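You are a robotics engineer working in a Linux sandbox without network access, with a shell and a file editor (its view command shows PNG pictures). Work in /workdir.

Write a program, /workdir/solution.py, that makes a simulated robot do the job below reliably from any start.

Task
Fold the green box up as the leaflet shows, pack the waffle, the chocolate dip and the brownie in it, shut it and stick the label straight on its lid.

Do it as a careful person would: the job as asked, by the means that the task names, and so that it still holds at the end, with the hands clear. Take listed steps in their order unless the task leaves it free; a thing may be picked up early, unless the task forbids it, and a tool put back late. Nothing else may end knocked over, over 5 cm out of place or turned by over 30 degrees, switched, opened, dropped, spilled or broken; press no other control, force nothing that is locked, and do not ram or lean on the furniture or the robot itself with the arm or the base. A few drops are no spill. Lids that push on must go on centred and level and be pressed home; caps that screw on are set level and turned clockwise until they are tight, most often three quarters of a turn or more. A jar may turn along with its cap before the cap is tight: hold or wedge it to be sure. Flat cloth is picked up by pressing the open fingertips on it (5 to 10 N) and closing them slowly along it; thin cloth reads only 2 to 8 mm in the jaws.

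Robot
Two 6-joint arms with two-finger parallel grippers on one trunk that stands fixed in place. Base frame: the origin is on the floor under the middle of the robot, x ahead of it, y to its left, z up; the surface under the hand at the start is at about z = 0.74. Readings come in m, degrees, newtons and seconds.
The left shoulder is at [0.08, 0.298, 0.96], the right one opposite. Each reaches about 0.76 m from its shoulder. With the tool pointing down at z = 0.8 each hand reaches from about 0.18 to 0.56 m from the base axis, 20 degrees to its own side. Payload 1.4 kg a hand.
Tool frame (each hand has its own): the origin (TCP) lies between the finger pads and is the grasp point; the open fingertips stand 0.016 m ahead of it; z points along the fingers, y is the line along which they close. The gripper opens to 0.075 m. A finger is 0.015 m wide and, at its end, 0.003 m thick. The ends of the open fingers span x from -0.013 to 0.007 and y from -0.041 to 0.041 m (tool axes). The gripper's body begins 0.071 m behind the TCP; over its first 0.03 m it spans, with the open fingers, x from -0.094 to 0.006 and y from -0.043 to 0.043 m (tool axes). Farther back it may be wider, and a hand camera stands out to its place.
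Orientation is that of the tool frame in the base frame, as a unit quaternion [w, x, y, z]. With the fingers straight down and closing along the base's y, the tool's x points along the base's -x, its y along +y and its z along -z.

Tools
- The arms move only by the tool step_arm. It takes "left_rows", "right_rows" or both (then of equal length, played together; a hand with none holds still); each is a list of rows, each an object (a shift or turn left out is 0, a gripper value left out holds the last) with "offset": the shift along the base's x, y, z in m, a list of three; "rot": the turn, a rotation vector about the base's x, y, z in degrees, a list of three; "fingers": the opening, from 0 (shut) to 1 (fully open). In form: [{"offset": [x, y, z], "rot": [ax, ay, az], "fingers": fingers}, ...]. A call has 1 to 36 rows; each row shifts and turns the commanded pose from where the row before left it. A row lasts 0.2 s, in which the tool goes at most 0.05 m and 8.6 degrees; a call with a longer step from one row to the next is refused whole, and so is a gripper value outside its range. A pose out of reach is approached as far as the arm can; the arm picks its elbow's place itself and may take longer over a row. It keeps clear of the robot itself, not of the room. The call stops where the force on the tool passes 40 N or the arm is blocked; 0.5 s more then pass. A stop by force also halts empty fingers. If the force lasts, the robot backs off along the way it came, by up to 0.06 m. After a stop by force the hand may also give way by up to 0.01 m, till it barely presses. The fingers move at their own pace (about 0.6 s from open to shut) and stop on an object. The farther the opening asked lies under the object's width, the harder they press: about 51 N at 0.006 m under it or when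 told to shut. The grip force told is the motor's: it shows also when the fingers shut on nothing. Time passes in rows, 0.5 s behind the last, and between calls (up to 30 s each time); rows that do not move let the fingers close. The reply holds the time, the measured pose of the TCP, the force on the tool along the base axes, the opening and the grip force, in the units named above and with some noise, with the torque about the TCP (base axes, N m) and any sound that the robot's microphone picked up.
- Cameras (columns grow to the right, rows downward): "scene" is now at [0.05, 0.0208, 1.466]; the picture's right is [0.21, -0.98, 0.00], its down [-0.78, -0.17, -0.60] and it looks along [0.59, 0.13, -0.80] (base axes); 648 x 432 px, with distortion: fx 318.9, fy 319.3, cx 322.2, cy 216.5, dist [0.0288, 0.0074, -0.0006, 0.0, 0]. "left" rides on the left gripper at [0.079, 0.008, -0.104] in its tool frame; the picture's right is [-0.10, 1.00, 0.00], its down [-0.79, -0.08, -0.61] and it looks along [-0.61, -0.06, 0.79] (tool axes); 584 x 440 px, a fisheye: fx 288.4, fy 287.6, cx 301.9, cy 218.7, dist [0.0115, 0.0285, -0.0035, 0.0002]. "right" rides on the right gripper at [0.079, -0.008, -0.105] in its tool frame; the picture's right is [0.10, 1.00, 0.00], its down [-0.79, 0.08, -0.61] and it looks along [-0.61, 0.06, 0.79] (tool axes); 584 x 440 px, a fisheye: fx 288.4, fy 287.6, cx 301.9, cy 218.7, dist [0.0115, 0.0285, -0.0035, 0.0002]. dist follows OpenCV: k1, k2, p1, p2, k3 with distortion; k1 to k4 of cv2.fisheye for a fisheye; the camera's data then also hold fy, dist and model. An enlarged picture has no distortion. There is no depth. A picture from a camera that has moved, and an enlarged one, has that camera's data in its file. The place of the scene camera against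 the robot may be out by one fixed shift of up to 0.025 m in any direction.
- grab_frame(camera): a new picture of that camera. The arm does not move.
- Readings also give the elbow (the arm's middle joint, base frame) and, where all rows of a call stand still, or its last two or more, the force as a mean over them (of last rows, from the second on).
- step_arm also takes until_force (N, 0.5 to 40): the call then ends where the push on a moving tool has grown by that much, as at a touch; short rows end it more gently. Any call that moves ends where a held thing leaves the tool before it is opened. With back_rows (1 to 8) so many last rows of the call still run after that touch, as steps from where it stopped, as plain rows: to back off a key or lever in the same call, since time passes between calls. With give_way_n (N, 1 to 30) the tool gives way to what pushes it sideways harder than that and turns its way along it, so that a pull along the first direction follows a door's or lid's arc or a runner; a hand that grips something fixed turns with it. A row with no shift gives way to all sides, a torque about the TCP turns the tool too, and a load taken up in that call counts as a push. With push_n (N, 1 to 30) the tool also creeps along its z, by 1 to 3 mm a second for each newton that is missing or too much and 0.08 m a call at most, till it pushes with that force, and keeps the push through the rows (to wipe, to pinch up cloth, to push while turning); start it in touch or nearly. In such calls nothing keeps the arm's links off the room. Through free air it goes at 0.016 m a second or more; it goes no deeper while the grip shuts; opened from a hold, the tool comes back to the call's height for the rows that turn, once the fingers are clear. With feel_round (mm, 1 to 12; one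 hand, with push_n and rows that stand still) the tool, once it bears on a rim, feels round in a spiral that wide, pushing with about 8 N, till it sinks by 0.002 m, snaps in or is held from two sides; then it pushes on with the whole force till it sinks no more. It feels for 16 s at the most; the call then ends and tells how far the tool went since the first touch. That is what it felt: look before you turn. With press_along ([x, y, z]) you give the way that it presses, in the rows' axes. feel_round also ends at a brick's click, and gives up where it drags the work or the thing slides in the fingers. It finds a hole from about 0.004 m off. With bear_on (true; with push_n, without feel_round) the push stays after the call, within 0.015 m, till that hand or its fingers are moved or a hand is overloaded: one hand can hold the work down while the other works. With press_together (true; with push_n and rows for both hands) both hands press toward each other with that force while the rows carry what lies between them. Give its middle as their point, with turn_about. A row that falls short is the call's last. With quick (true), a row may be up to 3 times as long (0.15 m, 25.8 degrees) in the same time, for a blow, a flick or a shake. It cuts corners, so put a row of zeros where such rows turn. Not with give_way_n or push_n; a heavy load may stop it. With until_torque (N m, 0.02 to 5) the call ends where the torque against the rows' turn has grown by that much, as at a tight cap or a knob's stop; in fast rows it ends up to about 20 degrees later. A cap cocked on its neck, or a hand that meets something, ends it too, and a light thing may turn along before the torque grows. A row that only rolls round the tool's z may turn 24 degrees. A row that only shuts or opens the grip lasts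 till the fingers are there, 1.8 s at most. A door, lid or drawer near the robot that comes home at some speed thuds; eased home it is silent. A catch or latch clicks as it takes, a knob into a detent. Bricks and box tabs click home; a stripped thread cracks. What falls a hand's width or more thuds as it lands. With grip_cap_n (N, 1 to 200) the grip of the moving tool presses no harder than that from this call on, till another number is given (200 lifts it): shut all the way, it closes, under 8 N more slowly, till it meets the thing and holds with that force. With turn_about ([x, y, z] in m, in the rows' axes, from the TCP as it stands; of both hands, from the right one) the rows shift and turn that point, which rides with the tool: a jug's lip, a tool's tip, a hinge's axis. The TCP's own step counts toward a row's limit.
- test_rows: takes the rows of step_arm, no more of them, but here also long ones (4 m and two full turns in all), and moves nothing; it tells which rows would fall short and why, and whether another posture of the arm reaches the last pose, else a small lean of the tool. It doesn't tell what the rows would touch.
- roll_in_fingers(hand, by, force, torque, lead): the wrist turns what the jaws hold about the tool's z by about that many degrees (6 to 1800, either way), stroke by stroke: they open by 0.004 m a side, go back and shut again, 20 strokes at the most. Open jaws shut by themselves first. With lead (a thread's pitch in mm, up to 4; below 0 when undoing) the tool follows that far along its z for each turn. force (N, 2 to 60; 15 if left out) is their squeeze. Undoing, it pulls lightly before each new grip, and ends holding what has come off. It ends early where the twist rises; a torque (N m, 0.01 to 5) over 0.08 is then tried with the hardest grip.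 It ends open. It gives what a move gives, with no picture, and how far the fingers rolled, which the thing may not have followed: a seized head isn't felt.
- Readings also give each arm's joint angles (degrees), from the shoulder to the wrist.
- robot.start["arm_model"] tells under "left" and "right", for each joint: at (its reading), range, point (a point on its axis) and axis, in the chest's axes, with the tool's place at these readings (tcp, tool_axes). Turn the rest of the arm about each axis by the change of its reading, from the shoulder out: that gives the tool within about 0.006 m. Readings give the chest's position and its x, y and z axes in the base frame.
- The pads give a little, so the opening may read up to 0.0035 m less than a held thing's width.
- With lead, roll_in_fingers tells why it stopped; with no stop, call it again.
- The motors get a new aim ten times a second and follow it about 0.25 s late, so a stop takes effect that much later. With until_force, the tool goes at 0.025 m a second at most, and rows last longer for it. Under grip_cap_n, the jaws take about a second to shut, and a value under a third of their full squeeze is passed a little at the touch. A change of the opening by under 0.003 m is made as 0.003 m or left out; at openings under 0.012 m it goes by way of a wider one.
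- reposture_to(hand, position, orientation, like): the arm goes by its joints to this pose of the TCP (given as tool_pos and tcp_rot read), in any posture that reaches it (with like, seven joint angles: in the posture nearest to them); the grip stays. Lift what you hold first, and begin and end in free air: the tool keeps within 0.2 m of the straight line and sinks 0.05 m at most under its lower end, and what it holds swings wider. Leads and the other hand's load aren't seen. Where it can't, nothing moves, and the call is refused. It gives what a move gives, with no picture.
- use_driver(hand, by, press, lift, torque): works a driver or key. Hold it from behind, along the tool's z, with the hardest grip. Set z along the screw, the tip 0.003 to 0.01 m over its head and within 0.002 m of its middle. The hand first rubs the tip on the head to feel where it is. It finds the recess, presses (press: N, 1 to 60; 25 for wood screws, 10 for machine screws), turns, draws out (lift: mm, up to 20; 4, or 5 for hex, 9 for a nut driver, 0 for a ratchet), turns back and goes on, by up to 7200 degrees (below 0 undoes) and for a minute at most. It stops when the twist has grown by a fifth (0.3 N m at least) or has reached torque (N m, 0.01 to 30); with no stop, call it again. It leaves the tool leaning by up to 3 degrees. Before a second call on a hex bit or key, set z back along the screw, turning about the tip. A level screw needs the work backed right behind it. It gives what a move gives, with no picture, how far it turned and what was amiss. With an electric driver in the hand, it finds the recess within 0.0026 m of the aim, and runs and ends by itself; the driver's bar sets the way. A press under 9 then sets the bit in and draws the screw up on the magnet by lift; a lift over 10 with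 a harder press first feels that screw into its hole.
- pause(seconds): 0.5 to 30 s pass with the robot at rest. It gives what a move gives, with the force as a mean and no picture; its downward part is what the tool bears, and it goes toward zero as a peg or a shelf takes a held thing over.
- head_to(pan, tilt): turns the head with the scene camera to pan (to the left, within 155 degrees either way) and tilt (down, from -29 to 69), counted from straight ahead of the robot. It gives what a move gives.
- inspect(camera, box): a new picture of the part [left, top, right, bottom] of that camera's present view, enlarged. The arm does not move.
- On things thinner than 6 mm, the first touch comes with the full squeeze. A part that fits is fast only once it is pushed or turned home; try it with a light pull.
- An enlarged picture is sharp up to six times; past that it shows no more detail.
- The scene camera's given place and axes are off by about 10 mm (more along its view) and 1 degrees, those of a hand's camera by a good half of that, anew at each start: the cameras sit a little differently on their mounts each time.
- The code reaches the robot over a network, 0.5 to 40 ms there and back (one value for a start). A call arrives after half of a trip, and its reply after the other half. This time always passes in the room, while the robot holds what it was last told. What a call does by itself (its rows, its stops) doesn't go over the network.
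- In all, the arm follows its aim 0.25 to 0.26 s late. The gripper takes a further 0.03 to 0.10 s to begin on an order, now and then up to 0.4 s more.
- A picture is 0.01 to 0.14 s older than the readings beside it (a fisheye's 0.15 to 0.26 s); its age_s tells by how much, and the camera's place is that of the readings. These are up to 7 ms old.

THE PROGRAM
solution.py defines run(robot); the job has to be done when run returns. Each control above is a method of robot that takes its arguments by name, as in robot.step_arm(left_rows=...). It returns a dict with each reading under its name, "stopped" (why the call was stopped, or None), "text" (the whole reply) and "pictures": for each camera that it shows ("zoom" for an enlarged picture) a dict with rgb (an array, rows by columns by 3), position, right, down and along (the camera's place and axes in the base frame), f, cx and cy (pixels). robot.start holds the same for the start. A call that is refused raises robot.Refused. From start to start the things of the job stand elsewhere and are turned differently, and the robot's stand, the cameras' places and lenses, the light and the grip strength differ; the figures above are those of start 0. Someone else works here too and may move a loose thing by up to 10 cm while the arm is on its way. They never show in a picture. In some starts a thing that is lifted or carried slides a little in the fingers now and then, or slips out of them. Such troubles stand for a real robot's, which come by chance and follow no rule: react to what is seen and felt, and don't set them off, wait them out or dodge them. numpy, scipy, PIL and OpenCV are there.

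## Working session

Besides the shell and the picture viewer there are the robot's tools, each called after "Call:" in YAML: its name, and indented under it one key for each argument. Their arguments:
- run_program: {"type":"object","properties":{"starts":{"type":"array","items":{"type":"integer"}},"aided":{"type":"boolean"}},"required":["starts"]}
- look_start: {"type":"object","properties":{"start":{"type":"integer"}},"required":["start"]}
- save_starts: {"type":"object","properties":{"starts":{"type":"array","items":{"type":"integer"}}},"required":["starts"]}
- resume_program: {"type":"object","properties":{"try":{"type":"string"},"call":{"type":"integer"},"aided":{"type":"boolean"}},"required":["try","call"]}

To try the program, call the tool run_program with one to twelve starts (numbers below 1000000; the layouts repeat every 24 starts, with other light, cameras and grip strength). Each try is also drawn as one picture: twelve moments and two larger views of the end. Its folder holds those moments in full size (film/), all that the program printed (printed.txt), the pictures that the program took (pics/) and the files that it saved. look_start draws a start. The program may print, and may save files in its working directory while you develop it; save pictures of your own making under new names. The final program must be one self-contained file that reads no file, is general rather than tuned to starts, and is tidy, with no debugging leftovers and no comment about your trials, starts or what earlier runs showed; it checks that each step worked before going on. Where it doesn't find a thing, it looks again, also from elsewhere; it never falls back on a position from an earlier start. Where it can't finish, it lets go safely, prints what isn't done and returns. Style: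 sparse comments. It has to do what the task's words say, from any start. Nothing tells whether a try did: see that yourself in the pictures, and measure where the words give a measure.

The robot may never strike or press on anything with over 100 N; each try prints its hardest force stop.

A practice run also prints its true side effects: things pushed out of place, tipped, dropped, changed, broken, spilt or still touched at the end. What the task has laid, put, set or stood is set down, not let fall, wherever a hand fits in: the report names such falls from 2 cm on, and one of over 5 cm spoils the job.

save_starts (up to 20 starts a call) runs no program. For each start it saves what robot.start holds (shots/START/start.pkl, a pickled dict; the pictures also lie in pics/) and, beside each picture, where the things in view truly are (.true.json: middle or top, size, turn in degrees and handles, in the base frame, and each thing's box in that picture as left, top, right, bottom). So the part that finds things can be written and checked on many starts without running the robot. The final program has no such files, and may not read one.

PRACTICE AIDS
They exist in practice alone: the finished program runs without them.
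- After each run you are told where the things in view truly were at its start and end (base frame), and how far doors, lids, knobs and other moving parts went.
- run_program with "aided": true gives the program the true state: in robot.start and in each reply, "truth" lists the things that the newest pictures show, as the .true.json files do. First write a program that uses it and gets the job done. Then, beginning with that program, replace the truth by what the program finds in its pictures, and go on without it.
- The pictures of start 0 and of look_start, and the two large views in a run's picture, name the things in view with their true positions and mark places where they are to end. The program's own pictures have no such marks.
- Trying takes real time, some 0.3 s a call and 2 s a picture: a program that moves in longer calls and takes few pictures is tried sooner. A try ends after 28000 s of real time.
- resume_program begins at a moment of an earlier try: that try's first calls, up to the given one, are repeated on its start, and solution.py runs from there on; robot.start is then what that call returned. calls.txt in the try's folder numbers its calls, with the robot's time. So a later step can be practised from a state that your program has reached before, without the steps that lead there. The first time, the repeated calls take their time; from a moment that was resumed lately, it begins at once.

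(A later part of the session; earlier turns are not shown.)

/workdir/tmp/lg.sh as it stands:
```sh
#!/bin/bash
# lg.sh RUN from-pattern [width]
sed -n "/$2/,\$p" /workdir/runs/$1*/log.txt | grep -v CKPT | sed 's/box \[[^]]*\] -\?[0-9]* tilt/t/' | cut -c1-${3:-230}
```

Call:
run_program:
  starts: [25,28,29,31,38,47,30,37]
  aided: true

```text
start 25: the program ran to its end; ended at 748 s after 437 calls; force stops 0; side effects: waffle box left back ear is still touched; picture: runs/080_start25/film.png
truly, at the start (base frame, m): green box middle [0.412, 0.06, 0.741], turned -147.0 degrees; waffle middle [0.518, 0.432, 0.749], turned 133.0 degrees; green box inside top [0.414, 0.056, 0.743], turned -147.0 degrees; chocolate dip middle [0.34, 0.303, 0.748], turned 6.0 degrees; brownie middle [0.26, 0.512, 0.748], turned -56.0 degrees; label middle [0.467, -0.302, 0.815], turned -122.0 degrees; label feeder middle [0.499, -0.322, 0.777], turned -122.0 degrees; green box front wall middle [0.36, 0.14, 0.741], turned to 0.0 degrees (shut 90.0, open 0.0); green box right lid wing middle [0.415, -0.164, 0.741], turned to 0.0 degrees (shut 90.0, open 0.0); green box left front ear middle [0.468, 0.208, 0.741], turned to -0.0 degrees (shut 90.0, open 0.0); green box right front ear middle [0.254, 0.07, 0.741], turned to -0.0 degrees (shut 90.0, open 0.0); green box right back ear middle [0.355, -0.088, 0.741], turned to 0.0 degrees (shut 90.0, open 0.0); green box left outer wall middle [0.528, 0.134, 0.741], turned to 0.0 degrees (shut 90.0, open 0.0); green box right outer wall middle [0.296, -0.014, 0.741], turned to 0.0 degrees (shut 90.0, open 0.0); green box left wall top middle [0.559, 0.154, 0.741], turned to 0.0 degrees (shut 90.0, open 0.0);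 green box tuck flap middle [0.562, -0.176, 0.741], turned to -0.0 degrees (shut 90.0, open 0.0)
truly, at the end (base frame, m): green box middle [0.407, 0.035, 0.745], turned -89.0 degrees; waffle middle [0.518, 0.432, 0.749], turned 133.0 degrees; green box inside top [0.411, 0.035, 0.747], turned -89.0 degrees; chocolate dip middle [0.339, 0.329, 0.748], turned 6.0 degrees; brownie middle [0.302, 0.517, 0.748], turned -57.0 degrees; label middle [0.467, -0.302, 0.815], turned -122.0 degrees; green box left back ear middle [0.439, 0.134, 0.774], turned to 94.8 degrees (shut 90.0, open 0.0); green box left front ear middle [0.368, 0.142, 0.776], turned to 77.5 degrees (shut 90.0, open 0.0); green box left outer wall middle [0.405, 0.168, 0.758], turned to 30.8 degrees (shut 90.0, open 0.0); green box left wall top middle [0.405, 0.2, 0.777], turned to 27.0 degrees (shut 90.0, open 0.0); green box left inner wall middle [0.405, 0.219, 0.809], turned to 3.6 degrees (shut 90.0, open 0.0); green box left lid wing middle [0.465, 0.158, 0.869], turned to 0.0 degrees (shut 90.0, open 0.0); green box back wall middle [0.467, 0.037, 0.78], turned to 91.4 degrees (shut 90.0, open 0.0); green box front wall middle [0.342, 0.036, 0.779], turned to 84.5 degrees (shut 90.0, open 0.0); green box lid middle [0.466, 0.041, 0.873], turned to -1.2 degrees (shut 90.0, open 0.0); green box right front ear middle [0.371, -0.066, 0.784], turned to 86.0 degrees (shut 90.0, open 0.0)
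truly, parts that move: green box front wall turns from 90 (shut) to 0 (open) degrees: 0 at the start, 0 to 162 on the way, 84.5 at the end; green box right lid wing turns from 90 (shut) to 0 (open) degrees: 0 at the start, -29.6 to 0.9 on the way, -15.9 at the end; green box left front ear turns from 90 (shut) to 0 (open) degrees: -0 at the start, -78.9 to 172 on the way, 77.5 at the end; green box right front ear turns from 90 (shut) to 0 (open) degrees: -0 at the start, -78.9 to 172 on the way, 86 at the end; green box right back ear turns from 90 (shut) to 0 (open) degrees: 0 at the start, 0 to 172 on the way, 89.5 at the end; green box left outer wall turns from 90 (shut) to 0 (open) degrees: 0 at the start, -0.1 to 68.9 on the way, 30.8 at the end; green box right outer wall turns from 90 (shut) to 0 (open) degrees: 0 at the start, 0 to 91 on the way, 60.8 at the end; green box left wall top turns from 90 (shut) to 0 (open) degrees: 0 at the start, 0 to 55.7 on the way, 27 at the end

start 28: the program ran to its end; ended at 1066 s after 647 calls; force stops 0; side effects: none; picture: runs/080_start28/film.png
truly, at the start (base frame, m): green box middle [0.465, -0.068, 0.741], turned -49.0 degrees; waffle middle [0.615, 0.276, 0.749], turned -153.0 degrees; green box inside top [0.468, -0.066, 0.743], turned -49.0 degrees; chocolate dip middle [0.406, 0.312, 0.748], turned 69.0 degrees; brownie middle [0.42, 0.2, 0.748], turned 177.0 degrees; label middle [0.491, -0.455, 0.815], turned -99.0 degrees; label feeder middle [0.528, -0.461, 0.777], turned -99.0 degrees; green box right front ear middle [0.477, -0.226, 0.741], turned to -0.0 degrees (shut 90.0, open 0.0); green box front wall middle [0.393, -0.13, 0.741], turned to 0.0 degrees (shut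 90.0, open 0.0)
truly, at the end (base frame, m): brownie middle [0.409, 0.072, 0.751], turned -92.0 degrees; label middle [0.424, 0.011, 0.809], turned -92.0 degrees; label feeder middle [0.528, -0.461, 0.777], turned -99.0 degrees; green box left wall top middle [0.431, 0.133, 0.81], turned to 81.3 degrees (shut 90.0, open 0.0); green box left outer wall middle [0.431, 0.137, 0.776], turned to 89.7 degrees (shut 90.0, open 0.0)
truly, parts that move: green box right front ear turns from 90 (shut) to 0 (open) degrees: -0 at the start, -78.9 to 172 on the way, 89.5 at the end; green box front wall turns from 90 (shut) to 0 (open) degrees: 0 at the start, 0 to 162.2 on the way, 89.3 at the end; green box left outer wall turns from 90 (shut) to 0 (open) degrees: 0 at the start, -1.2 to 90.5 on the way, 89.7 at the end; green box left front ear turns from 90 (shut) to 0 (open) degrees: -0 at the start, -78.9 to 172 on the way, 89.6 at the end; green box left wall top turns from 90 (shut) to 0 (open) degrees: 0 at the start, -0.2 to 99.2 on the way, 81.3 at the end; green box left back ear turns from 90 (shut) to 0 (open) degrees: 0 at the start, 0 to 172 on the way, 89.6 at the end; green box left inner wall turns from 90 (shut) to 0 (open) degrees: 0 at the start, 0 to 109.5 on the way, 98 at the end; green box back wall turns from 90 (shut) to 0 (open) degrees: -0 at the start, -0 to 91.1 on the way, 91.1 at the end

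start 29: the program ran to its end; ended at 514 s after 293 calls; force stops 1, the hardest at 64 N; side effects: waffle box is still touched; picture: runs/080_start29/film.png
truly, at the start (base frame, m): green box middle [0.42, 0.042, 0.741], turned -87.0 degrees; waffle middle [0.511, 0.356, 0.749], turned 88.0 degrees; green box inside top [0.424, 0.042, 0.743], turned -87.0 degrees; chocolate dip middle [0.608, 0.376, 0.748], turned 37.0 degrees; brownie middle [0.407, 0.443, 0.748], turned 129.0 degrees; label middle [0.521, -0.252, 0.815], turned -119.0 degrees; label feeder middle [0.554, -0.271, 0.777], turned -119.0 degrees; green box right inner wall middle [0.43, -0.169, 0.741], turned to 0.0 degrees (shut 90.0, open 0.0); green box right wall top middle [0.429, -0.133, 0.741], turned to 0.0 degrees (shut 90.0, open 0.0); green box right front ear middle [0.332, -0.09, 0.741], turned to -0.0 degrees (shut 90.0, open 0.0); green box right outer wall middle [0.427, -0.095, 0.741], turned to 0.0 degrees (shut 90.0, open 0.0); green box left inner wall middle [0.409, 0.253, 0.741], turned to 0.0 degrees (shut 90.0, open 0.0); green box right back ear middle [0.52, -0.081, 0.741], turned to 0.0 degrees (shut 90.0, open 0.0)
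truly, at the end (base frame, m): green box middle [0.431, 0.044, 0.741], turned -89.0 degrees; waffle middle [0.521, 0.409, 0.749], turned 87.0 degrees; green box inside top [0.435, 0.044, 0.743], turned -89.0 degrees; chocolate dip middle [0.608, 0.376, 0.748], turned 37.0 degrees; brownie middle [0.407, 0.443, 0.748], turned 129.0 degrees; label middle [0.528, -0.112, 0.74], turned 176.0 degrees; green box front wall middle [0.361, 0.043, 0.774], turned to 75.7 degrees (shut 90.0, open 0.0); green box back wall middle [0.527, 0.045, 0.741], turned to 0.0 degrees (shut 90.0, open 0.0); green box left front ear middle [0.387, 0.142, 0.78], turned to 91.1 degrees (shut 90.0, open 0.0); green box left outer wall middle [0.429, 0.176, 0.76], turned to 32.3 degrees (shut 90.0, open 0.0); green box left back ear middle [0.524, 0.143, 0.769], turned to 94.3 degrees (shut 90.0, open 0.0); green box right front ear middle [0.39, -0.056, 0.78], turned to 91.2 degrees (shut 90.0, open 0.0); green box right back ear middle [0.527, -0.052, 0.769], turned to 96.4 degrees (shut 90.0, open 0.0); green box left wall top middle [0.429, 0.206, 0.781], turned to 29.8 degrees (shut 90.0, open 0.0); green box right outer wall middle [0.433, -0.094, 0.742], turned to 0.0 degrees (shut 90.0, open 0.0); green box left inner wall middle [0.429, 0.22, 0.815], turned to 5.6 degrees (shut 90.0, open 0.0)
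truly, parts that move: green box right inner wall turns from 90 (shut) to 0 (open) degrees: 0 at the start, 0 to 0.1 on the way, 0.1 at the end; green box right wall top turns from 90 (shut) to 0 (open) degrees: 0 at the start, -0.1 to 0 on the way, -0.1 at the end; green box right front ear turns from 90 (shut) to 0 (open) degrees: -0 at the start, -78.9 to 172 on the way, 91.2 at the end; green box right outer wall turns from 90 (shut) to 0 (open) degrees: 0 at the start, 0 to 0.3 on the way, 0 at the end; green box left inner wall turns from 90 (shut) to 0 (open) degrees: 0 at the start, 0 to 17.3 on the way, 5.6 at the end; green box right back ear turns from 90 (shut) to 0 (open) degrees: 0 at the start, 0 to 172 on the way, 96.4 at the end; green box left wall top turns from 90 (shut) to 0 (open) degrees: 0 at the start, -0.1 to 60.1 on the way, 29.8 at the end; green box left front ear turns from 90 (shut) to 0 (open) degrees: -0 at the start, -78.9 to 172 on the way, 91.1 at the end

start 31: the program ran to its end; ended at 51 s after 42 calls; force stops 0; side effects: none; picture: runs/080_start31/film.png
truly, at the start (base frame, m): green box middle [0.425, 0.117, 0.741], turned -94.0 degrees; waffle middle [0.759, 0.313, 0.749], turned 55.0 degrees; green box inside top [0.429, 0.117, 0.743], turned -94.0 degrees; chocolate dip middle [0.424, 0.485, 0.748], turned -162.0 degrees; brownie middle [0.576, 0.411, 0.748], turned 15.0 degrees; label middle [0.537, -0.223, 0.815], turned -90.0 degrees; green box right front ear middle [0.323, -0.004, 0.741], turned to -0.0 degrees (shut 90.0, open 0.0); green box left front ear middle [0.34, 0.251, 0.741], turned to -0.0 degrees (shut 90.0, open 0.0); green box right wall top middle [0.414, -0.057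, 0.741], turned to 0.0 degrees (shut 90.0, open 0.0); green box right outer wall middle [0.416, -0.02, 0.741], turned to 0.0 degrees (shut 90.0, open 0.0); green box left wall top middle [0.437, 0.292, 0.741], turned to 0.0 degrees (shut 90.0, open 0.0); green box left outer wall middle [0.434, 0.255, 0.741], turned to 0.0 degrees (shut 90.0, open 0.0); green box left inner wall middle [0.439, 0.329, 0.741], turned to 0.0 degrees (shut 90.0, open 0.0); green box right inner wall middle [0.412, -0.094, 0.741], turned to 0.0 degrees (shut 90.0, open 0.0); green box front wall middle [0.33, 0.124, 0.741], turned to 0.0 degrees (shut 90.0, open 0.0); green box right back ear middle [0.511, -0.016, 0.741], turned to 0.0 degrees (shut 90.0, open 0.0)
truly, at the end (base frame, m): green box middle [0.425, 0.117, 0.741], turned -94.0 degrees; waffle middle [0.759, 0.313, 0.749], turned 55.0 degrees; green box inside top [0.429, 0.117, 0.743], turned -94.0 degrees; chocolate dip middle [0.424, 0.485, 0.748], turned -162.0 degrees; brownie middle [0.576, 0.411, 0.748], turned 15.0 degrees; label middle [0.537, -0.223, 0.815], turned -90.0 degrees; green box left front ear middle [0.34, 0.251, 0.741], turned to -0.0 degrees (shut 90.0, open 0.0); green box left inner wall middle [0.439, 0.329, 0.741], turned to 0.0 degrees (shut 90.0, open 0.0); green box left wall top middle [0.437, 0.292, 0.741], turned to 0.0 degrees (shut 90.0, open 0.0); green box left outer wall middle [0.434, 0.255, 0.741], turned to 0.0 degrees (shut 90.0, open 0.0); green box front wall middle [0.33, 0.124, 0.741], turned to 0.0 degrees (shut 90.0, open 0.0); green box left back ear middle [0.527, 0.239, 0.741], turned to 0.0 degrees (shut 90.0, open 0.0)
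truly, parts that move: green box right front ear turns from 90 (shut) to 0 (open) degrees: -0 at the start, -0 to -0 on the way, -0 at the end; green box left front ear turns from 90 (shut) to 0 (open) degrees: -0 at the start, -0 to -0 on the way, -0 at the end; green box right wall top turns from 90 (shut) to 0 (open) degrees: 0 at the start, 0 to 0 on the way, 0 at the end; green box right outer wall turns from 90 (shut) to 0 (open) degrees: 0 at the start, 0 to 0 on the way, 0 at the end; green box left wall top turns from 90 (shut) to 0 (open) degrees: 0 at the start, 0 to 0 on the way, 0 at the end; green box left outer wall turns from 90 (shut) to 0 (open) degrees: 0 at the start, 0 to 0 on the way, 0 at the end; green box left inner wall turns from 90 (shut) to 0 (open) degrees: 0 at the start, 0 to 0 on the way, 0 at the end; green box right inner wall turns from 90 (shut) to 0 (open) degrees: 0 at the start, 0 to 0 on the way, 0 at the end

start 38: the program ran to its end; ended at 731 s after 412 calls; force stops 1, the hardest at 56 N; side effects: waffle box left back ear is still touched; picture: runs/080_start38/film.png
truly, at the start (base frame, m): green box middle [0.504, -0.05, 0.741], turned 31.0 degrees; waffle middle [0.531, 0.29, 0.749], turned 174.0 degrees; green box inside top [0.502, -0.047, 0.743], turned 31.0 degrees; chocolate dip middle [0.48, 0.394, 0.748], turned -39.0 degrees; brownie middle [0.372, 0.419, 0.748], turned 159.0 degrees; label middle [0.413, -0.37, 0.815], turned -90.0 degrees; label feeder middle [0.451, -0.37, 0.777], turned -90.0 degrees; green box left inner wall middle [0.323, -0.159, 0.741], turned to 0.0 degrees (shut 90.0, open 0.0); green box left front ear middle [0.443, -0.197, 0.741], turned to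 -0.0 degrees (shut 90.0, open 0.0); green box left wall top middle [0.354, -0.14, 0.741], turned to 0.0 degrees (shut 90.0, open 0.0); green box left outer wall middle [0.386, -0.121, 0.741], turned to 0.0 degrees (shut 90.0, open 0.0); green box tuck flap middle [0.36, 0.19, 0.741], turned to -0.0 degrees (shut 90.0, open 0.0); green box left back ear middle [0.346, -0.035, 0.741], turned to 0.0 degrees (shut 90.0, open 0.0); green box front wall middle [0.553, -0.132, 0.741], turned to 0.0 degrees (shut 90.0, open 0.0)
truly, at the end (base frame, m): green box middle [0.413, 0.082, 0.741], turned -91.0 degrees; waffle middle [0.586, 0.358, 0.749], turned -126.0 degrees; green box inside top [0.417, 0.082, 0.743], turned -91.0 degrees; chocolate dip middle [0.48, 0.394, 0.748], turned -39.0 degrees; brownie middle [0.372, 0.419, 0.748], turned 159.0 degrees; label middle [0.413, -0.37, 0.815], turned -90.0 degrees; green box left back ear middle [0.451, 0.171, 0.775], turned to 112.2 degrees (shut 90.0, open 0.0); green box left front ear middle [0.376, 0.182, 0.777], turned to 91.3 degrees (shut 90.0, open 0.0); green box left outer wall middle [0.414, 0.215, 0.758], turned to 28.6 degrees (shut 90.0, open 0.0); green box left wall top middle [0.415, 0.247, 0.777], turned to 30.1 degrees (shut 90.0, open 0.0); green box back wall middle [0.475, 0.081, 0.776], turned to 88.5 degrees (shut 90.0, open 0.0); green box left lid wing middle [0.48, 0.199, 0.87], turned to 0.2 degrees (shut 90.0, open 0.0); green box left inner wall middle [0.415, 0.265, 0.809], turned to 2.3 degrees (shut 90.0, open 0.0); green box front wall middle [0.347, 0.083, 0.775], turned to 82.7 degrees (shut 90.0, open 0.0); green box lid middle [0.479, 0.081, 0.869], turned to -1.1 degrees (shut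 90.0, open 0.0); green box right back ear middle [0.447, -0.018, 0.775], turned to 89.5 degrees (shut 90.0, open 0.0)
truly, parts that move: green box left inner wall turns from 90 (shut) to 0 (open) degrees: 0 at the start, 0 to 14.7 on the way, 2.3 at the end; green box left front ear turns from 90 (shut) to 0 (open) degrees: -0 at the start, -78.9 to 172 on the way, 91.3 at the end; green box left wall top turns from 90 (shut) to 0 (open) degrees: 0 at the start, -0.3 to 61.2 on the way, 30.1 at the end; green box left outer wall turns from 90 (shut) to 0 (open) degrees: 0 at the start, -0.4 to 65.2 on the way, 28.6 at the end; green box tuck flap turns from 90 (shut) to 0 (open) degrees: -0 at the start, -0 to -0 on the way, 0 at the end; green box left back ear turns from 90 (shut) to 0 (open) degrees: 0 at the start, 0 to 172 on the way, 112.2 at the end; green box front wall turns from 90 (shut) to 0 (open) degrees: 0 at the start, -0.1 to 162.1 on the way, 82.7 at the end; green box back wall turns from 90 (shut) to 0 (open) degrees: -0 at the start, -0 to 92.2 on the way, 88.5 at the end

start 47: the program ran to its end; ended at 1199 s after 716 calls; force stops 0; side effects: none; picture: runs/080_start47/film.png
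truly, at the start (base frame, m): green box middle [0.541, -0.011, 0.741], turned 115.0 degrees; waffle middle [0.723, 0.314, 0.749], turned 55.0 degrees; green box inside top [0.537, -0.013, 0.743], turned 115.0 degrees; chocolate dip middle [0.428, 0.489, 0.748], turned 120.0 degrees; brownie middle [0.464, 0.333, 0.748], turned 28.0 degrees; label middle [0.384, -0.311, 0.815], turned -74.0 degrees; green box tuck flap middle [0.287, -0.128, 0.741], turned to -0.0 degrees (shut 90.0, open 0.0); green box right lid wing middle [0.319, 0.016, 0.741], turned to 0.0 degrees (shut 90.0, open 0.0); green box lid middle [0.369, -0.09, 0.741], turned to -0.0 degrees (shut 90.0, open 0.0); green box right back ear middle [0.402, 0.065, 0.741], turned to 0.0 degrees (shut 90.0, open 0.0); green box back wall middle [0.454, -0.051, 0.741], turned to -0.0 degrees (shut 90.0, open 0.0); green box left lid wing middle [0.417, -0.197, 0.741], turned to 0.0 degrees (shut 90.0, open 0.0); label feeder middle [0.421, -0.3, 0.777], turned -74.0 degrees; green box left back ear middle [0.509, -0.167, 0.741], turned to 0.0 degrees (shut 90.0, open 0.0); green box right outer wall middle [0.484, 0.114, 0.741], turned to 0.0 degrees (shut 90.0, open 0.0); green box right wall top middle [0.468, 0.148, 0.741], turned to 0.0 degrees (shut 90.0, open 0.0)
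truly, at the end (base frame, m): green box middle [0.325, 0.05, 0.742], turned -153.0 degrees; waffle middle [0.345, 0.025, 0.752], turned -153.0 degrees; green box inside top [0.327, 0.047, 0.743], turned -153.0 degrees; chocolate dip middle [0.283, 0.059, 0.751], turned 42.0 degrees; brownie middle [0.351, 0.092, 0.751], turned -153.0 degrees; label middle [0.384, -0.311, 0.815], turned -74.0 degrees; label feeder middle [0.421, -0.3, 0.777], turned -74.0 degrees; green box front wall middle [0.297, 0.105, 0.775], turned to 89.6 degrees (shut 90.0, open 0.0); green box left front ear middle [0.398, 0.126, 0.774], turned to 89.6 degrees (shut 90.0, open 0.0); green box tuck flap middle [0.328, 0.044, 0.917], turned to 96.3 degrees (shut 90.0, open 0.0); green box left wall top middle [0.414, 0.096, 0.809], turned to 94.8 degrees (shut 90.0, open 0.0)
truly, parts that move: green box tuck flap turns from 90 (shut) to 0 (open) degrees: -0 at the start, -0 to 172 on the way, 96.3 at the end; green box right lid wing turns from 90 (shut) to 0 (open) degrees: 0 at the start, -2.2 to 164.2 on the way, 87 at the end; green box lid turns from 90 (shut) to 0 (open) degrees: -0 at the start, -2.4 to 23 on the way, 10.7 at the end; green box right back ear turns from 90 (shut) to 0 (open) degrees: 0 at the start, 0 to 172 on the way, 89.6 at the end; green box back wall turns from 90 (shut) to 0 (open) degrees: -0 at the start, -0 to 91.8 on the way, 91.1 at the end; green box left lid wing turns from 90 (shut) to 0 (open) degrees: 0 at the start, -1.9 to 162.1 on the way, 68.8 at the end; green box left back ear turns from 90 (shut) to 0 (open) degrees: 0 at the start, 0 to 172 on the way, 89.6 at the end; green box right outer wall turns from 90 (shut) to 0 (open) degrees: 0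 at the start, 0 to 90.5 on the way, 89.6 at the end

start 30: the program ran to its end; ended at 1265 s after 754 calls; force stops 2, the hardest at 40 N; side effects: none; picture: runs/080_start30/film.png
truly, at the start (base frame, m): green box middle [0.464, 0.207, 0.741], turned 160.0 degrees; waffle middle [0.487, 0.477, 0.749], turned 83.0 degrees; green box inside top [0.463, 0.203, 0.743], turned 160.0 degrees; chocolate dip middle [0.34, 0.428, 0.748], turned -86.0 degrees; brownie middle [0.276, 0.526, 0.748], turned -27.0 degrees; label middle [0.31, -0.199, 0.815], turned -95.0 degrees; green box right lid wing middle [0.289, 0.069, 0.741], turned to 0.0 degrees (shut 90.0, open 0.0); green box tuck flap middle [0.368, -0.056, 0.741], turned to -0.0 degrees (shut 90.0, open 0.0); green box lid middle [0.399, 0.029, 0.741], turned to -0.0 degrees (shut 90.0, open 0.0); green box right back ear middle [0.312, 0.162, 0.741], turned to 0.0 degrees (shut 90.0, open 0.0); green box right front ear middle [0.377, 0.339, 0.741], turned to -0.0 degrees (shut 90.0, open 0.0); green box back wall middle [0.432, 0.117, 0.741], turned to -0.0 degrees (shut 90.0, open 0.0); green box right inner wall middle [0.266, 0.28, 0.741], turned to 0.0 degrees (shut 90.0, open 0.0); green box right wall top middle [0.3, 0.267, 0.741], turned to 0.0 degrees (shut 90.0, open 0.0); label feeder middle [0.348, -0.202, 0.777], turned -95.0 degrees; green box right outer wall middle [0.335, 0.254, 0.741], turned to 0.0 degrees (shut 90.0, open 0.0)
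truly, at the end (base frame, m): label middle [0.31, -0.199, 0.815], turned -95.0 degrees; label feeder middle [0.348, -0.202, 0.777], turned -95.0 degrees; green box left wall top middle [0.445, 0.126, 0.81], turned to 80.6 degrees (shut 90.0, open 0.0)
truly, parts that move: green box right lid wing turns from 90 (shut) to 0 (open) degrees: 0 at the start, -3.4 to 160.2 on the way, 89.1 at the end; green box tuck flap turns from 90 (shut) to 0 (open) degrees: -0 at the start, -0.7 to 131.3 on the way, 88.5 at the end; green box lid turns from 90 (shut) to 0 (open) degrees: -0 at the start, -2.2 to 91.1 on the way, 91.1 at the end; green box right back ear turns from 90 (shut) to 0 (open) degrees: 0 at the start, 0 to 172 on the way, 89.8 at the end; green box right front ear turns from 90 (shut) to 0 (open) degrees: -0 at the start, -78.9 to 172 on the way, 89.6 at the end; green box back wall turns from 90 (shut) to 0 (open) degrees: -0 at the start, -0 to 91.1 on the way, 91.1 at the end; green box right inner wall turns from 90 (shut) to 0 (open) degrees: 0 at the start, 0 to 113.1 on the way, 91.2 at the end; green box right wall top turns from 90 (shut) to 0 (open) degrees: 0 at the start, -0.2 to 90.6 on the way, 88.2 at the end

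start 37: the program ran to its end; ended at 1430 s after 873 calls; force stops 0; side effects: waffle label is still touched; picture: runs/080_start37/film.png
truly, at the start (base frame, m): green box middle [0.551, 0.025, 0.741], turned 59.0 degrees; waffle middle [0.537, 0.402, 0.749], turned -91.0 degrees; green box inside top [0.547, 0.027, 0.743], turned 59.0 degrees; chocolate dip middle [0.41, 0.321, 0.748], turned 25.0 degrees; brownie middle [0.736, 0.359, 0.748], turned -4.0 degrees; label middle [0.44, -0.296, 0.815], turned -92.0 degrees; green box left lid wing middle [0.327, 0.022, 0.741], turned to 0.0 degrees (shut 90.0, open 0.0); green box tuck flap middle [0.311, 0.169, 0.741], turned to -0.0 degrees (shut 90.0, open 0.0); green box right lid wing middle [0.449, 0.223, 0.741], turned to 0.0 degrees (shut 90.0, open 0.0); green box left back ear middle [0.404, -0.036, 0.741], turned to 0.0 degrees (shut 90.0, open 0.0); green box lid middle [0.388, 0.123, 0.741], turned to -0.0 degrees (shut 90.0, open 0.0); green box left inner wall middle [0.441, -0.156, 0.741], turned to 0.0 degrees (shut 90.0, open 0.0); green box left wall top middle [0.46, -0.125, 0.741], turned to 0.0 degrees (shut 90.0, open 0.0); green box left outer wall middle [0.479, -0.093, 0.741], turned to 0.0 degrees (shut 90.0, open 0.0); green box right back ear middle [0.536, 0.183, 0.741], turned to 0.0 degrees (shut 90.0, open 0.0); green box back wall middle [0.469, 0.074, 0.741], turned to -0.0 degrees (shut 90.0, open 0.0)
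truly, at the end (base frame, m): brownie middle [0.416, 0.058, 0.751], turned -91.0 degrees; label middle [0.444, 0.0, 0.821], turned -91.0 degrees; green box lid middle [0.435, 0.02, 0.807], turned to 91.0 degrees (shut 90.0, open 0.0); green box back wall middle [0.496, 0.019, 0.776], turned to 91.1 degrees (shut 90.0, open 0.0); green box tuck flap middle [0.376, 0.021, 0.775], turned to 88.7 degrees (shut 90.0, open 0.0); green box front wall middle [0.373, 0.021, 0.775], turned to 89.3 degrees (shut 90.0, open 0.0); green box right wall top middle [0.433, -0.08, 0.81], turned to 89.2 degrees (shut 90.0, open 0.0); green box right lid wing middle [0.434, -0.072, 0.782], turned to 89.1 degrees (shut 90.0, open 0.0); green box right inner wall middle [0.433, -0.076, 0.776], turned to 90.2 degrees (shut 90.0, open 0.0); green box right front ear middle [0.399, -0.08, 0.775], turned to 89.5 degrees (shut 90.0, open 0.0); green box right outer wall middle [0.433, -0.084, 0.776], turned to 89.6 degrees (shut 90.0, open 0.0); green box left wall top middle [0.437, 0.12, 0.81], turned to 87.8 degrees (shut 90.0, open 0.0); green box left inner wall middle [0.437, 0.116, 0.776], turned to 91.6 degrees (shut 90.0, open 0.0); green box left outer wall middle [0.437, 0.124, 0.776], turned to 89.6 degrees (shut 90.0, open 0.0); label feeder middle [0.478, -0.297, 0.777], turned -92.0 degrees
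truly, parts that move: green box left lid wing turns from 90 (shut) to 0 (open) degrees: 0 at the start, -0.2 to 162.1 on the way, 89.1 at the end; green box tuck flap turns from 90 (shut) to 0 (open) degrees: -0 at the start, -0 to 131.2 on the way, 88.7 at the end; green box right lid wing turns from 90 (shut) to 0 (open) degrees: 0 at the start, -1.5 to 161.9 on the way, 89.1 at the end; green box left back ear turns from 90 (shut) to 0 (open) degrees: 0 at the start, 0 to 172 on the way, 89.5 at the end; green box lid turns from 90 (shut) to 0 (open) degrees: -0 at the start, -3 to 91.1 on the way, 91 at the end; green box left inner wall turns from 90 (shut) to 0 (open) degrees: 0 at the start, 0 to 110.9 on the way, 91.6 at the end; green box left wall top turns from 90 (shut) to 0 (open) degrees: 0 at the start, -0.3 to 99.4 on the way, 87.8 at the end; green box left outer wall turns from 90 (shut) to 0 (open) degrees: 0 at the start, -0.2 to 90.5 on the way, 89.6 at the end
```

```bash
cd /workdir && for s in 25 28 29 31 38 47 30 37; do echo "== $s"; grep -E "TROUBLE|trying|STOPPED|Error" runs/080_start$s/log.txt | cut -c1-210; done; tail -5 runs/080_start31/log.txt | cut -c1-250
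```

```text
== 25
[350] trying the side wall is not between the jaws
[435] TROUBLE the right side is not locked ['                     ~~~~~~~~~~~~~~~^^', '    self.lock_side(R)', '  File "solution.py", line 1855, in lock_side']
== 28
== 29
[204] STOPPED stopped in row 4 (right hand): the force on the tool passed its limit at 64 N (the readings are from after the stop); the commanded pose is now the measured one
[204] trying stopped in row 4 (right hand): the force on the tool passed its limit at 64 N (the readings are from after the stop); the commanded pose is now the measured one
[291] TROUBLE the box's outerR panel stays at 0 degrees ['                     ~~~~~~~~~~~~~~~^^', '    self.until(self.lift_side, R, "outerR", 22)', '  File "solution.py", line 1823, in until']
== 31
AttributeError: 'Aided' object has no attribute 'feeder'. Did you mean: 'needed'?
== 38
[340] STOPPED stopped in row 5 (right hand): the force on the tool passed its limit at 56 N (the readings are from after the stop); the commanded pose is now the measured one
[340] trying stopped in row 5 (right hand): the force on the tool passed its limit at 56 N (the readings are from after the stop); the commanded pose is now the measured one
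[353] trying the side wall is not between the jaws
[410] TROUBLE the right side is not locked ['                     ~~~~~~~~~~~~~~~^^', '    self.lock_side(R)', '  File "solution.py", line 1855, in lock_side']
== 47
[675] STOPPED stopped in row 2 (right hand): the held thing left the tool; the commanded pose is now the measured one
[685] STOPPED stopped in row 4 (right hand): the arm was blocked; the commanded pose is now the measured one
[685] trying stopped in row 4 (right hand): the arm was blocked; the commanded pose is now the measured one
[697] STOPPED stopped in row 4 (right hand): the arm was blocked; the commanded pose is now the measured one
[697] trying stopped in row 4 (right hand): the arm was blocked; the commanded pose is now the measured one
[714] TROUBLE the lid is not shut ['Traceback (most recent call last):', "    note('==',name); getattr(j,name)(); ckpt(j,name)", '  File "solution.py", line 1951, in shut_lid']
== 30
[148] STOPPED stopped in row 4 (right hand): the force on the tool passed its limit at 40 N (the readings are from after the stop); the commanded pose is now the measured one
[149] trying stopped in row 4 (right hand): the force on the tool passed its limit at 40 N (the readings are from after the stop); the commanded pose is now the measured one
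[163] STOPPED stopped in row 2 (left hand): the force on the tool passed its limit at 40 N (the readings are from after the stop); the commanded pose is now the measured one
[163] trying stopped in row 2 (left hand): the force on the tool passed its limit at 40 N (the readings are from after the stop); the commanded pose is now the measured one
[326] STOPPED stopped in row 2 (right hand): the arm was blocked; the commanded pose is now the measured one
[326] trying stopped in row 2 (right hand): the arm was blocked; the commanded pose is now the measured one
[371] STOPPED stopped in row 4 (right hand): the held thing left the tool; the commanded pose is now the measured one
[654] STOPPED stopped in row 3 (right hand): the held thing left the tool; the commanded pose is now the measured one
[682] trying the jaws don't get to the label
[695] trying the jaws don't get to the label
[708] trying the jaws don't get to the label
[721] trying the jaws don't get to the label
[734] trying the jaws don't get to the label
[752] TROUBLE the label is not on the lid ['Traceback (most recent call last):', "    note('==',name); getattr(j,name)(); ckpt(j,name)", '  File "solution.py", line 1970, in stick_label']
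== 37
[871] TROUBLE the arms can't follow a path ['  File "solution.py", line 616, in send', '    ~~~~~~~~~^^^^^^^^^^^^^^^^^^^^^^^^^^^^^^^^^^^^^^^^^^^^^^^^^^^^^^^^^^^^^^^^^^^^^^^^^^^^^^^^^^^^^^^^^^^', '  File "soluti
    if (distance(self.feeder, FEEDER, apply(self.place, elbow_room(1, 0.048))).min() > 0
                 ^^^^^^^^^^^
AttributeError: 'Aided' object has no attribute 'feeder'. Did you mean: 'needed'?

[42] CKPT end call 42
```

```bash
cd /workdir && tmp/lg.sh 080_start25 "== lock_sides" 210 | head -42; echo; tmp/lg.sh 080_start38 "== lock_sides" 210 | head -40
```

```text
[315] == lock_sides
[324] look [419.  49.] -92 F=84 feL=92 beL=94 oL=32 tL=27 iL=4? feR=91 beR=96 oR=35 tR=23 iR=6? wR=1?
[329] wall 8 0.65 t 0 | F=84 B=8 feL=92 beL=94 oL=32 tL=27 iL=4 feR=91 oR=35 l tip [-100.   100.    41.1] err [-1.8 -0.9 -1.1] F [ 1.  7. -2.] w2
[330] wall 30 0.65 t 0 | F=84 B=30 feL=92 beL=93 oL=32 tL=27 iL=4 feR=91 beR=96 l tip [-98.1  83.4  54.8] err [0.1 1.2 1.1] F [ 0.  7. -0.] w2
[331] wall 46 0.65 t 0 | F=84 B=40 feL=92 beL=93 oL=32 tL=27 iL=4 feR=91 beR=96 l tip [-97.   67.5  57.6] err [0.9 2.2 2.1] F [-1. 11. 11.] w3
[332] wall 60 0.67 t 0 | F=84 B=48 feL=92 beL=99 oL=32 tL=27 iL=4 feR=91 beR=96 l tip [-90.9  57.8  56.5] err [3.  6.8 3.6] F [-1.  6. 16.] w2
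[333] wall 75 0.72 t 0 | F=84 B=78 feL=92 beL=105 oL=32 tL=27 iL=4 feR=91 beR=96 l tip [-85.6  25.9  40.4] err [  3.9 -11.5  -6. ] F [ 1.  1. 19.] w3
[334] wall 88 0.62 t 0 | F=84 B=92 feL=92 beL=106 oL=32 tL=27 iL=4 feR=91 beR=96 l tip [-84.3  14.7  29.8] err [  3.5 -12.3  -8.5] F [ 1.  1. 13.] w3
[335] wall 96 0.50 t 0 | F=84 B=92 feL=92 beL=107 oL=32 tL=27 iL=4 feR=91 beR=96 l tip [-83.7  15.3  29.1] err [ 3.8 -6.  -3.2] F [ 2.  1. 13.] w3
[341] look back [418.  48.] -90 F=84 B=92 feL=84 beL=98 oL=32 tL=27 iL=4 feR=91? beR=96 oR=35? tR=23? iR=6? wR=1?
[343] roll t 0 | feL=83 beL=99 oL=32 tL=27 iL=4 oR=52 tR=26 iR=5 wR=1 r tip [166.   22.7  85.3] err [ 31.1   4.7 -11.2] F [11. -3.  3.] w61
[344] roll t 0 | feL=83 beL=101 oL=32 tL=27 iL=4 beR=96 oR=60 tR=18 iR=-2 wR=1 r tip [136.9  37.2  62.2] err [ 41.4  19.2 -14.3] F [16. -1.  8.] w61
[345] roll t 0 | feL=83 beL=108 oL=32 tL=27 feR=91 beR=96 oR=65 tR=13 iR=-7 wR=1 r tip [111.3  23.4  54.7] err [ 24.3   5.4 -15.4] F [17. -4.  5.] w46
[346] roll t 0 | feL=83 beL=110 oL=32 tL=27 feR=91 beR=96 oR=63 tR=14 iR=-4 wR=1 r tip [104.8  13.5  54.7] err [14.7 -4.5 -7.2] F [14.  0.  9.] w35
[347] roll t 0 | B=92 feL=83 beL=115 oL=31 tL=27 beR=96 oR=64 tR=28 iR=3 wR=-30 r tip [109.9  22.6  31.8] err [ 23.1   4.6 -13.1] F [14.  1.  5.] w37
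[348] roll t 0 | B=92 feL=83 beL=115 oL=31 tL=27 feR=98 beR=113 oR=91 tR=32 iR=1 r tip [103.9  -1.2  29.9] err [ 15.3 -19.2   9.5] F [13. -9. 17.] w48
[350] shut t 0 | B=92 feL=83 beL=112 oL=31 tL=27 feR=94 beR=101 oR=91 tR=37 iR=2 r tip [104.2   6.3  15.6] err [ 15.5 -11.7  -4.8] F [ 2. -2.  8.] w0
[350] trying the side wall is not between the jaws
[355] look outerR [410.  88.] -97 F=84 B=92 lid=-4 feL=83 beL=112 oL=31 tL=27 iL=4 feR=91? beR=97? oR=92? tR=28? iR=3 wR=-30?
[357] roll t 0 | feL=83 beL=112 oL=31 tL=27 feR=91 beR=96 oR=88 tR=44 iR=13 wR=-16 r tip [82.4 17.7 78.1] err [-1.6 -0.3  1.7] F [ 2.  2. -0.] w71
[358] roll t 0 | feL=83 beL=113 oL=31 tL=27 feR=96 beR=109 oR=91 tR=45 iR=12 wR=-16 r tip [85.5 16.4 73. ] err [-1.4 -1.6  2.9] F [10. -2. 10.] w49
[359] roll t 0 | feL=83 beL=113 oL=31 tL=27 feR=97 beR=112 oR=91 tR=57 iR=18 wR=-16 r tip [87.  18.  66.5] err [-3.2  0.   4.6] F [13. -4. 14.] w37
[360] roll t 0 | feL=83 beL=113 oL=31 tL=27 feR=96 beR=108 oR=91 tR=59 iR=70 wR=-16 r tip [84.6 19.5 46.4] err [-2.2  1.5  1.5] F [ 7. -0.  9.] w36
[361] TEXT ['right hand out of reach, approached as far as the arm can: row 9 (row 9: the arm would meet the other arm; short by 0.003 m and 3.0 degrees)']
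[362] TEXT ['right hand out of reach, approached as far as the arm can: row 1 (row 1: the arm would meet the other arm; short by 0.005 m and 5.0 degrees)']
[362] roll t 0 | B=91 feL=83 beL=112 oL=31 tL=27 feR=92 beR=96 oR=90 tR=60 iR=78 r tip [79.1 16.  26.6] err [-9.5 -2.   6.2] F [ 6. -0.  4.] w48
[363] TEXT ['right hand out of reach, approached as far as the arm can: row 1 (row 1: the arm would meet the other arm; short by 0.022 m and 8.0 degrees)']
[366] shut t 0 | B=91 feL=83 beL=112 oL=31 tL=27 feR=90 beR=90 oR=90 tR=63 iR=117 r tip [99.5  9.1 16.7] err [10.9 -8.9 -3.6] F [ 3. -0.  4.] w9
[369] down 0 t 0 | B=91 feL=83 beL=108 oL=31 tL=27 feR=90 beR=90 oR=90 tR=59 iR=119 r tip [116.1   8.1  17.9] err [16.1 -9.9 -4.1] F [-2.  1. 17.] w10
[371] leaned 0 t 0 | B=91 feL=83 beL=108 oL=31 tL=27 feR=90 beR=90 oR=90 tR=60 iR=117 r tip [118.9  10.5  15.3] err [ 18.9 -19.5  -1.7] F [-1.  0. -0.] w12
[372] palm 0 t 0 | B=91 feL=83 beL=108 oL=31 tL=27 feR=90 beR=90 oR=90 tR=70 iR=108 r tip [117.3  14.   13. ] err [ 17.3 -16.    3. ] F [ 4. -5. 23.] w12
[373] palm 0 t 0 | B=91 feL=83 beL=108 oL=31 tL=27 feR=90 beR=90 oR=90 tR=70 iR=108 r tip [118.7  13.5   9.7] err [ 18.7 -16.5  -0.3] F [ 3. -4. 29.] w12
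[374] palm 0 t 0 | B=91 feL=83 beL=108 oL=31 tL=27 feR=90 beR=90 oR=90 tR=70 iR=108 r tip [119.3  12.3   7.8] err [ 19.3 -17.7  -2.2] F [ 3. -5. 34.] w12
[381] look outerR [400.  51.] -98 F=84 B=91 lid=-1 feL=83 beL=105 oL=31 tL=27 iL=4 feR=87? beR=90 oR=59? tR=39? iR=70? wR=-16?
[383] roll t 1 | feL=83 beL=106 oL=31 tL=27 feR=90 beR=90 oR=89 tR=34 iR=70 wR=-16 r tip [83.1 11.4 83.6] err [-0.9 -6.6  7.1] F [ 8. -3.  3.] w70
[384] roll t 1 | feL=83 beL=110 oL=31 tL=27 feR=91 beR=92 oR=90 tR=33 iR=70 wR=-16 r tip [83.   2.  72.5] err [ -3.9 -16.    2.4] F [ 6. -0.  4.] w48
[385] roll t 1 | B=91 feL=83 beL=111 oL=31 tL=27 feR=90 beR=92 oR=83 tR=45 iR=78 r tip [87.3 -9.2 53.9] err [ -2.8 -27.2  -8. ] F [ 1.  0. -1.] w36
[386] roll t 0 | B=91 feL=83 beL=110 oL=31 tL=27 feR=90 beR=92 oR=90 tR=50 iR=90 r tip [79.6 -8.5 37.4] err [ -7.2 -26.5  -7.5] F [ 4. -3.  3.] w36
[387] roll t 0 | B=91 feL=83 beL=109 oL=31 tL=27 feR=90 beR=92 oR=89 tR=49 iR=92 r tip [73.2  4.5 18.3] err [-15.5 -13.5  -2.1] F [ 3. -3.  1.] w50
[390] shut t 0 | B=91 feL=83 beL=108 oL=31 tL=27 feR=90 beR=90 oR=90 tR=58 iR=122 r tip [92.1  8.  16.2] err [  3.5 -10.   -4.1] F [-2.  0.  0.] w9
[393] down 0 t 0 | feL=83 beL=105 oL=31 tL=27 iL=4 feR=90 beR=90 oR=90 tR=55 iR=119 r tip [97.6  9.1 16.8] err [-2.4 -8.9 -5.2] F [-4.  1.  7.] w15
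[395] leaned 0 t 0 | feL=83 beL=105 oL=31 tL=27 iL=4 feR=90 beR=90 oR=90 tR=55 iR=116 r tip [98.9 13.5 19.4] err [ -1.1 -16.5   2.4] F [-5.  1. -2.] w18

[305] == lock_sides
[315] look [430.  37.] -88 F=85 feL=92 beL=96 oL=30 tL=30 iL=2? feR=91 beR=94 oR=35 tR=22 iR=7? wR=1?
[320] wall 8 0.65 t 0 | F=85 B=9 feL=92 beL=95 oL=30 tL=30 feR=91 oR=35 l tip [-98.3 108.2  37.8] err [-0.7  6.9 -4.5] F [ 1. 10. -3.] w2
[321] wall 26 0.65 t 0 | F=85 B=26 feL=92 beL=95 oL=30 tL=30 iL=2 feR=91 beR=94 l tip [-97.9  93.2  50.8] err [-0.3  6.9 -1.8] F [ 1.  8. -2.] w2
[322] wall 34 0.65 t 0 | F=85 B=28 feL=92 beL=95 oL=30 tL=30 iL=2 feR=91 beR=94 l tip [-100.3   92.6   55.2] err [-2.6 14.6  0.6] F [-0. 15. 10.] w2
[323] wall 46 0.76 t 0 | F=85 B=72 feL=92 beL=95 oL=30 tL=30 iL=2 feR=91 beR=94 l tip [-99.1  41.2  51.2] err [ -1.7 -24.1  -4.3] F [-1.  5. 15.] w3
[324] wall 60 0.57 t 0 | F=85 B=78 feL=92 beL=100 oL=30 tL=30 iL=2 feR=91 beR=94 l tip [-93.5  35.6  48.9] err [  0.1 -15.4  -4. ] F [-3. -2. 20.] w4
[325] wall 75 0.44 t 0 | F=85 B=81 feL=92 beL=109 oL=30 tL=30 iL=2 feR=91 beR=94 l tip [-87.7  32.5  45.8] err [ 1.7 -4.9 -0.6] F [-2. -5. 18.] w3
[326] wall 88 0.41 t 0 | F=85 B=85 feL=92 beL=110 oL=30 tL=30 iL=2 feR=91 beR=94 l tip [-87.8  28.8  41.5] err [0.  1.8 3.2] F [ 2. -1. 15.] w2
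[327] wall 96 0.43 t 0 | F=85 B=92 feL=92 beL=110 oL=30 tL=30 iL=2 feR=91 beR=94 l tip [-87.4  22.6  35.9] err [0.1 1.3 3.7] F [ 2. -4. 14.] w2
[333] look back [430.  37.] -87 F=85 B=92 feL=92 beL=102 oL=30 tL=30 iL=2 feR=91? beR=94 oR=35? tR=22? iR=7? wR=1?
[335] roll t 1 | feL=92 beL=102 oL=30 tL=30 iL=2 oR=53 tR=25 iR=5 wR=1 r tip [167.6  23.6  87.1] err [32.7  5.6 -9.4] F [12. -3.  3.] w61
[336] roll t 0 | feL=92 beL=103 oL=30 tL=30 iL=2 oR=59 tR=20 wR=1 r tip [141.9  41.4  64.3] err [ 46.4  23.4 -12.2] F [17. -4.  7.] w61
[337] roll t 0 | feL=92 beL=107 oL=30 tL=30 feR=91 beR=94 oR=62 tR=14 iR=-2 wR=1 r tip [123.3  36.8  61.7] err [36.3 18.8 -8.4] F [20. -4.  6.] w47
[338] roll t 0 | feL=92 beL=113 oL=30 tL=30 feR=91 beR=94 oR=61 tR=14 wR=1 r tip [110.1  17.4  54.5] err [19.9 -0.6 -7.4] F [17.  0.  8.] w36
[339] roll t 0 | B=92 feL=92 beL=117 oL=29 tL=30 feR=91 beR=93 oR=62 tR=27 iR=6 r tip [111.6  18.9  33.3] err [ 24.8   0.9 -11.6] F [16. -2.  5.] w35
[340] STOPPED stopped in row 5 (right hand): the force on the tool passed its limit at 56 N (the readings are from after the stop); the commanded pose is now the measured one
[340] trying stopped in row 5 (right hand): the force on the tool passed its limit at 56 N (the readings are from after the stop); the commanded pose is now the measured one
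[345] look outerR [425.  88.] -95 F=85 B=92 lid=-1 feL=91 beL=119 oL=29 tL=30 iL=2 feR=91? beR=94 oR=79? tR=22? iR=4? wR=-11?
[347] roll t 0 | B=91 lid=-1 feL=91 beL=119 oL=29 tL=30 feR=91 beR=95 wR=-11 r tip [67.5 14.9 89.4] err [-16.4  -3.1  13. ] F [ 4. -3.  2.] w70
[348] roll t 0 | B=91 lid=-2 feL=91 beL=116 oL=29 tL=30 feR=91 beR=94 wR=-12 r tip [64. 11. 84.] err [-23.  -7.  14.] F [1. 1. 3.] w48
[349] roll t 0 | F=89 B=90 feL=91 beL=117 oL=29 tL=30 feR=86 beR=92 oR=35 tR=17 r tip [78.5 -1.4 51.1] err [-11.7 -19.4 -10.8] F [ 2. -1.  4.] w36
[350] roll t 0 | F=91 B=90 feL=91 beL=119 oL=29 tL=30 feR=87 beR=91 oR=35 r tip [68.5 -3.8 30.2] err [-18.3 -21.8 -14.7] F [ 3. -2.  1.] w36
[351] TEXT ['right hand out of reach, approached as far as the arm can: row 10 (row 10: the arm would meet the other arm; short by 0.003 m and 3.0 degrees)']
[351] roll t 0 | F=89 B=90 feL=91 beL=115 oL=29 tL=30 feR=84 beR=91 oR=35 r tip [63.4  7.3 23.7] err [-25.3 -10.7   3.4] F [ 4. -2.  2.] w49
[352] TEXT ['the right forearm leant on something, up to 6 N']
[353] shut t 0 | F=83 B=90 feL=91 beL=114 oL=29 tL=30 feR=74 beR=91 oR=33 tR=17 r tip [92.6  1.5 16. ] err [  4.  -16.5  -4.4] F [ 2. -1.  1.] w0
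[353] trying the side wall is not between the jaws
[358] look outerR [426.  75.] -93 F=78 B=91 lid=-1 feL=91 beL=113 oL=29 tL=30 iL=2 feR=72? beR=91 oR=35? tR=17? iR=2? wR=-12?
[360] roll t 0 | B=91 feL=91 beL=114 oL=29 tL=30 oR=77 tR=27 iR=6 wR=-11 r tip [123.8  10.7 106.5] err [-11.1  -7.3  10. ] F [ 2. -2.  0.] w62
[361] roll t 0 | feL=91 beL=114 oL=29 tL=30 feR=92 beR=91 oR=90 tR=35 iR=10 wR=-11 r tip [89.4  1.1 76. ] err [ -6.1 -16.9  -0.5] F [ 2. -1.  2.] w62
[362] roll t 1 | B=91 feL=91 beL=120 oL=29 feR=92 beR=93 oR=90 tR=37 iR=10 wR=-11 r tip [78.3  2.2 72.7] err [ -8.7 -15.8   2.6] F [10. -3.  5.] w48
[363] roll t 1 | B=91 feL=91 beL=121 oL=29 feR=94 beR=97 oR=90 tR=45 iR=14 wR=-12 r tip [76.7  2.8 70.4] err [-13.5 -15.2   8.5] F [6. 0. 4.] w36
[364] roll t 1 | B=91 feL=91 beL=121 oL=29 feR=96 beR=99 oR=91 tR=61 iR=60 wR=-11 r tip [70.8  4.3 50.6] err [-16.  -13.7   5.7] F [ 8. -3.  8.] w36
[365] roll t 1 | B=91 feL=91 beL=120 oL=29 tL=30 feR=93 beR=94 oR=90 tR=56 iR=83 r tip [66.5  8.7 25.5] err [-22.1  -9.3   5.1] F [ 4. -3.  2.] w48
[369] shut t 0 | B=90 feL=91 beL=118 oL=29 tL=30 feR=90 beR=90 oR=90 tR=58 iR=122 r tip [90.   7.9 20.2] err [  1.4 -10.1  -0.1] F [-0. -1.  2.] w9
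[372] down 0 t 0 | B=90 feL=91 beL=116 oL=29 tL=30 feR=90 beR=90 oR=90 tR=52 iR=119 r tip [97.4 10.7 22.2] err [-2.6 -7.3  0.2] F [-3.  1. 13.] w16
[374] leaned 0 t 0 | B=90 feL=91 beL=114 oL=29 tL=30 feR=90 beR=90 oR=90 tR=54 iR=116 r tip [99.6 16.2 23.1] err [ -0.4 -13.8   6.1] F [-1.  1. -1.] w18
[375] palm 0 t 0 | B=90 feL=91 beL=114 oL=29 tL=30 feR=90 beR=90 oR=90 tR=55 iR=115 r tip [96.8 22.1 17.3] err [-3.2 -7.9  7.3] F [-0. -1. 14.] w19
[376] palm 0 t 0 | B=90 feL=91 beL=114 oL=29 tL=30 feR=90 beR=90 oR=90 tR=57 iR=113 r tip [98.2 20.8 15.4] err [-1.8 -9.2  5.4] F [-1. -1. 21.] w19
```

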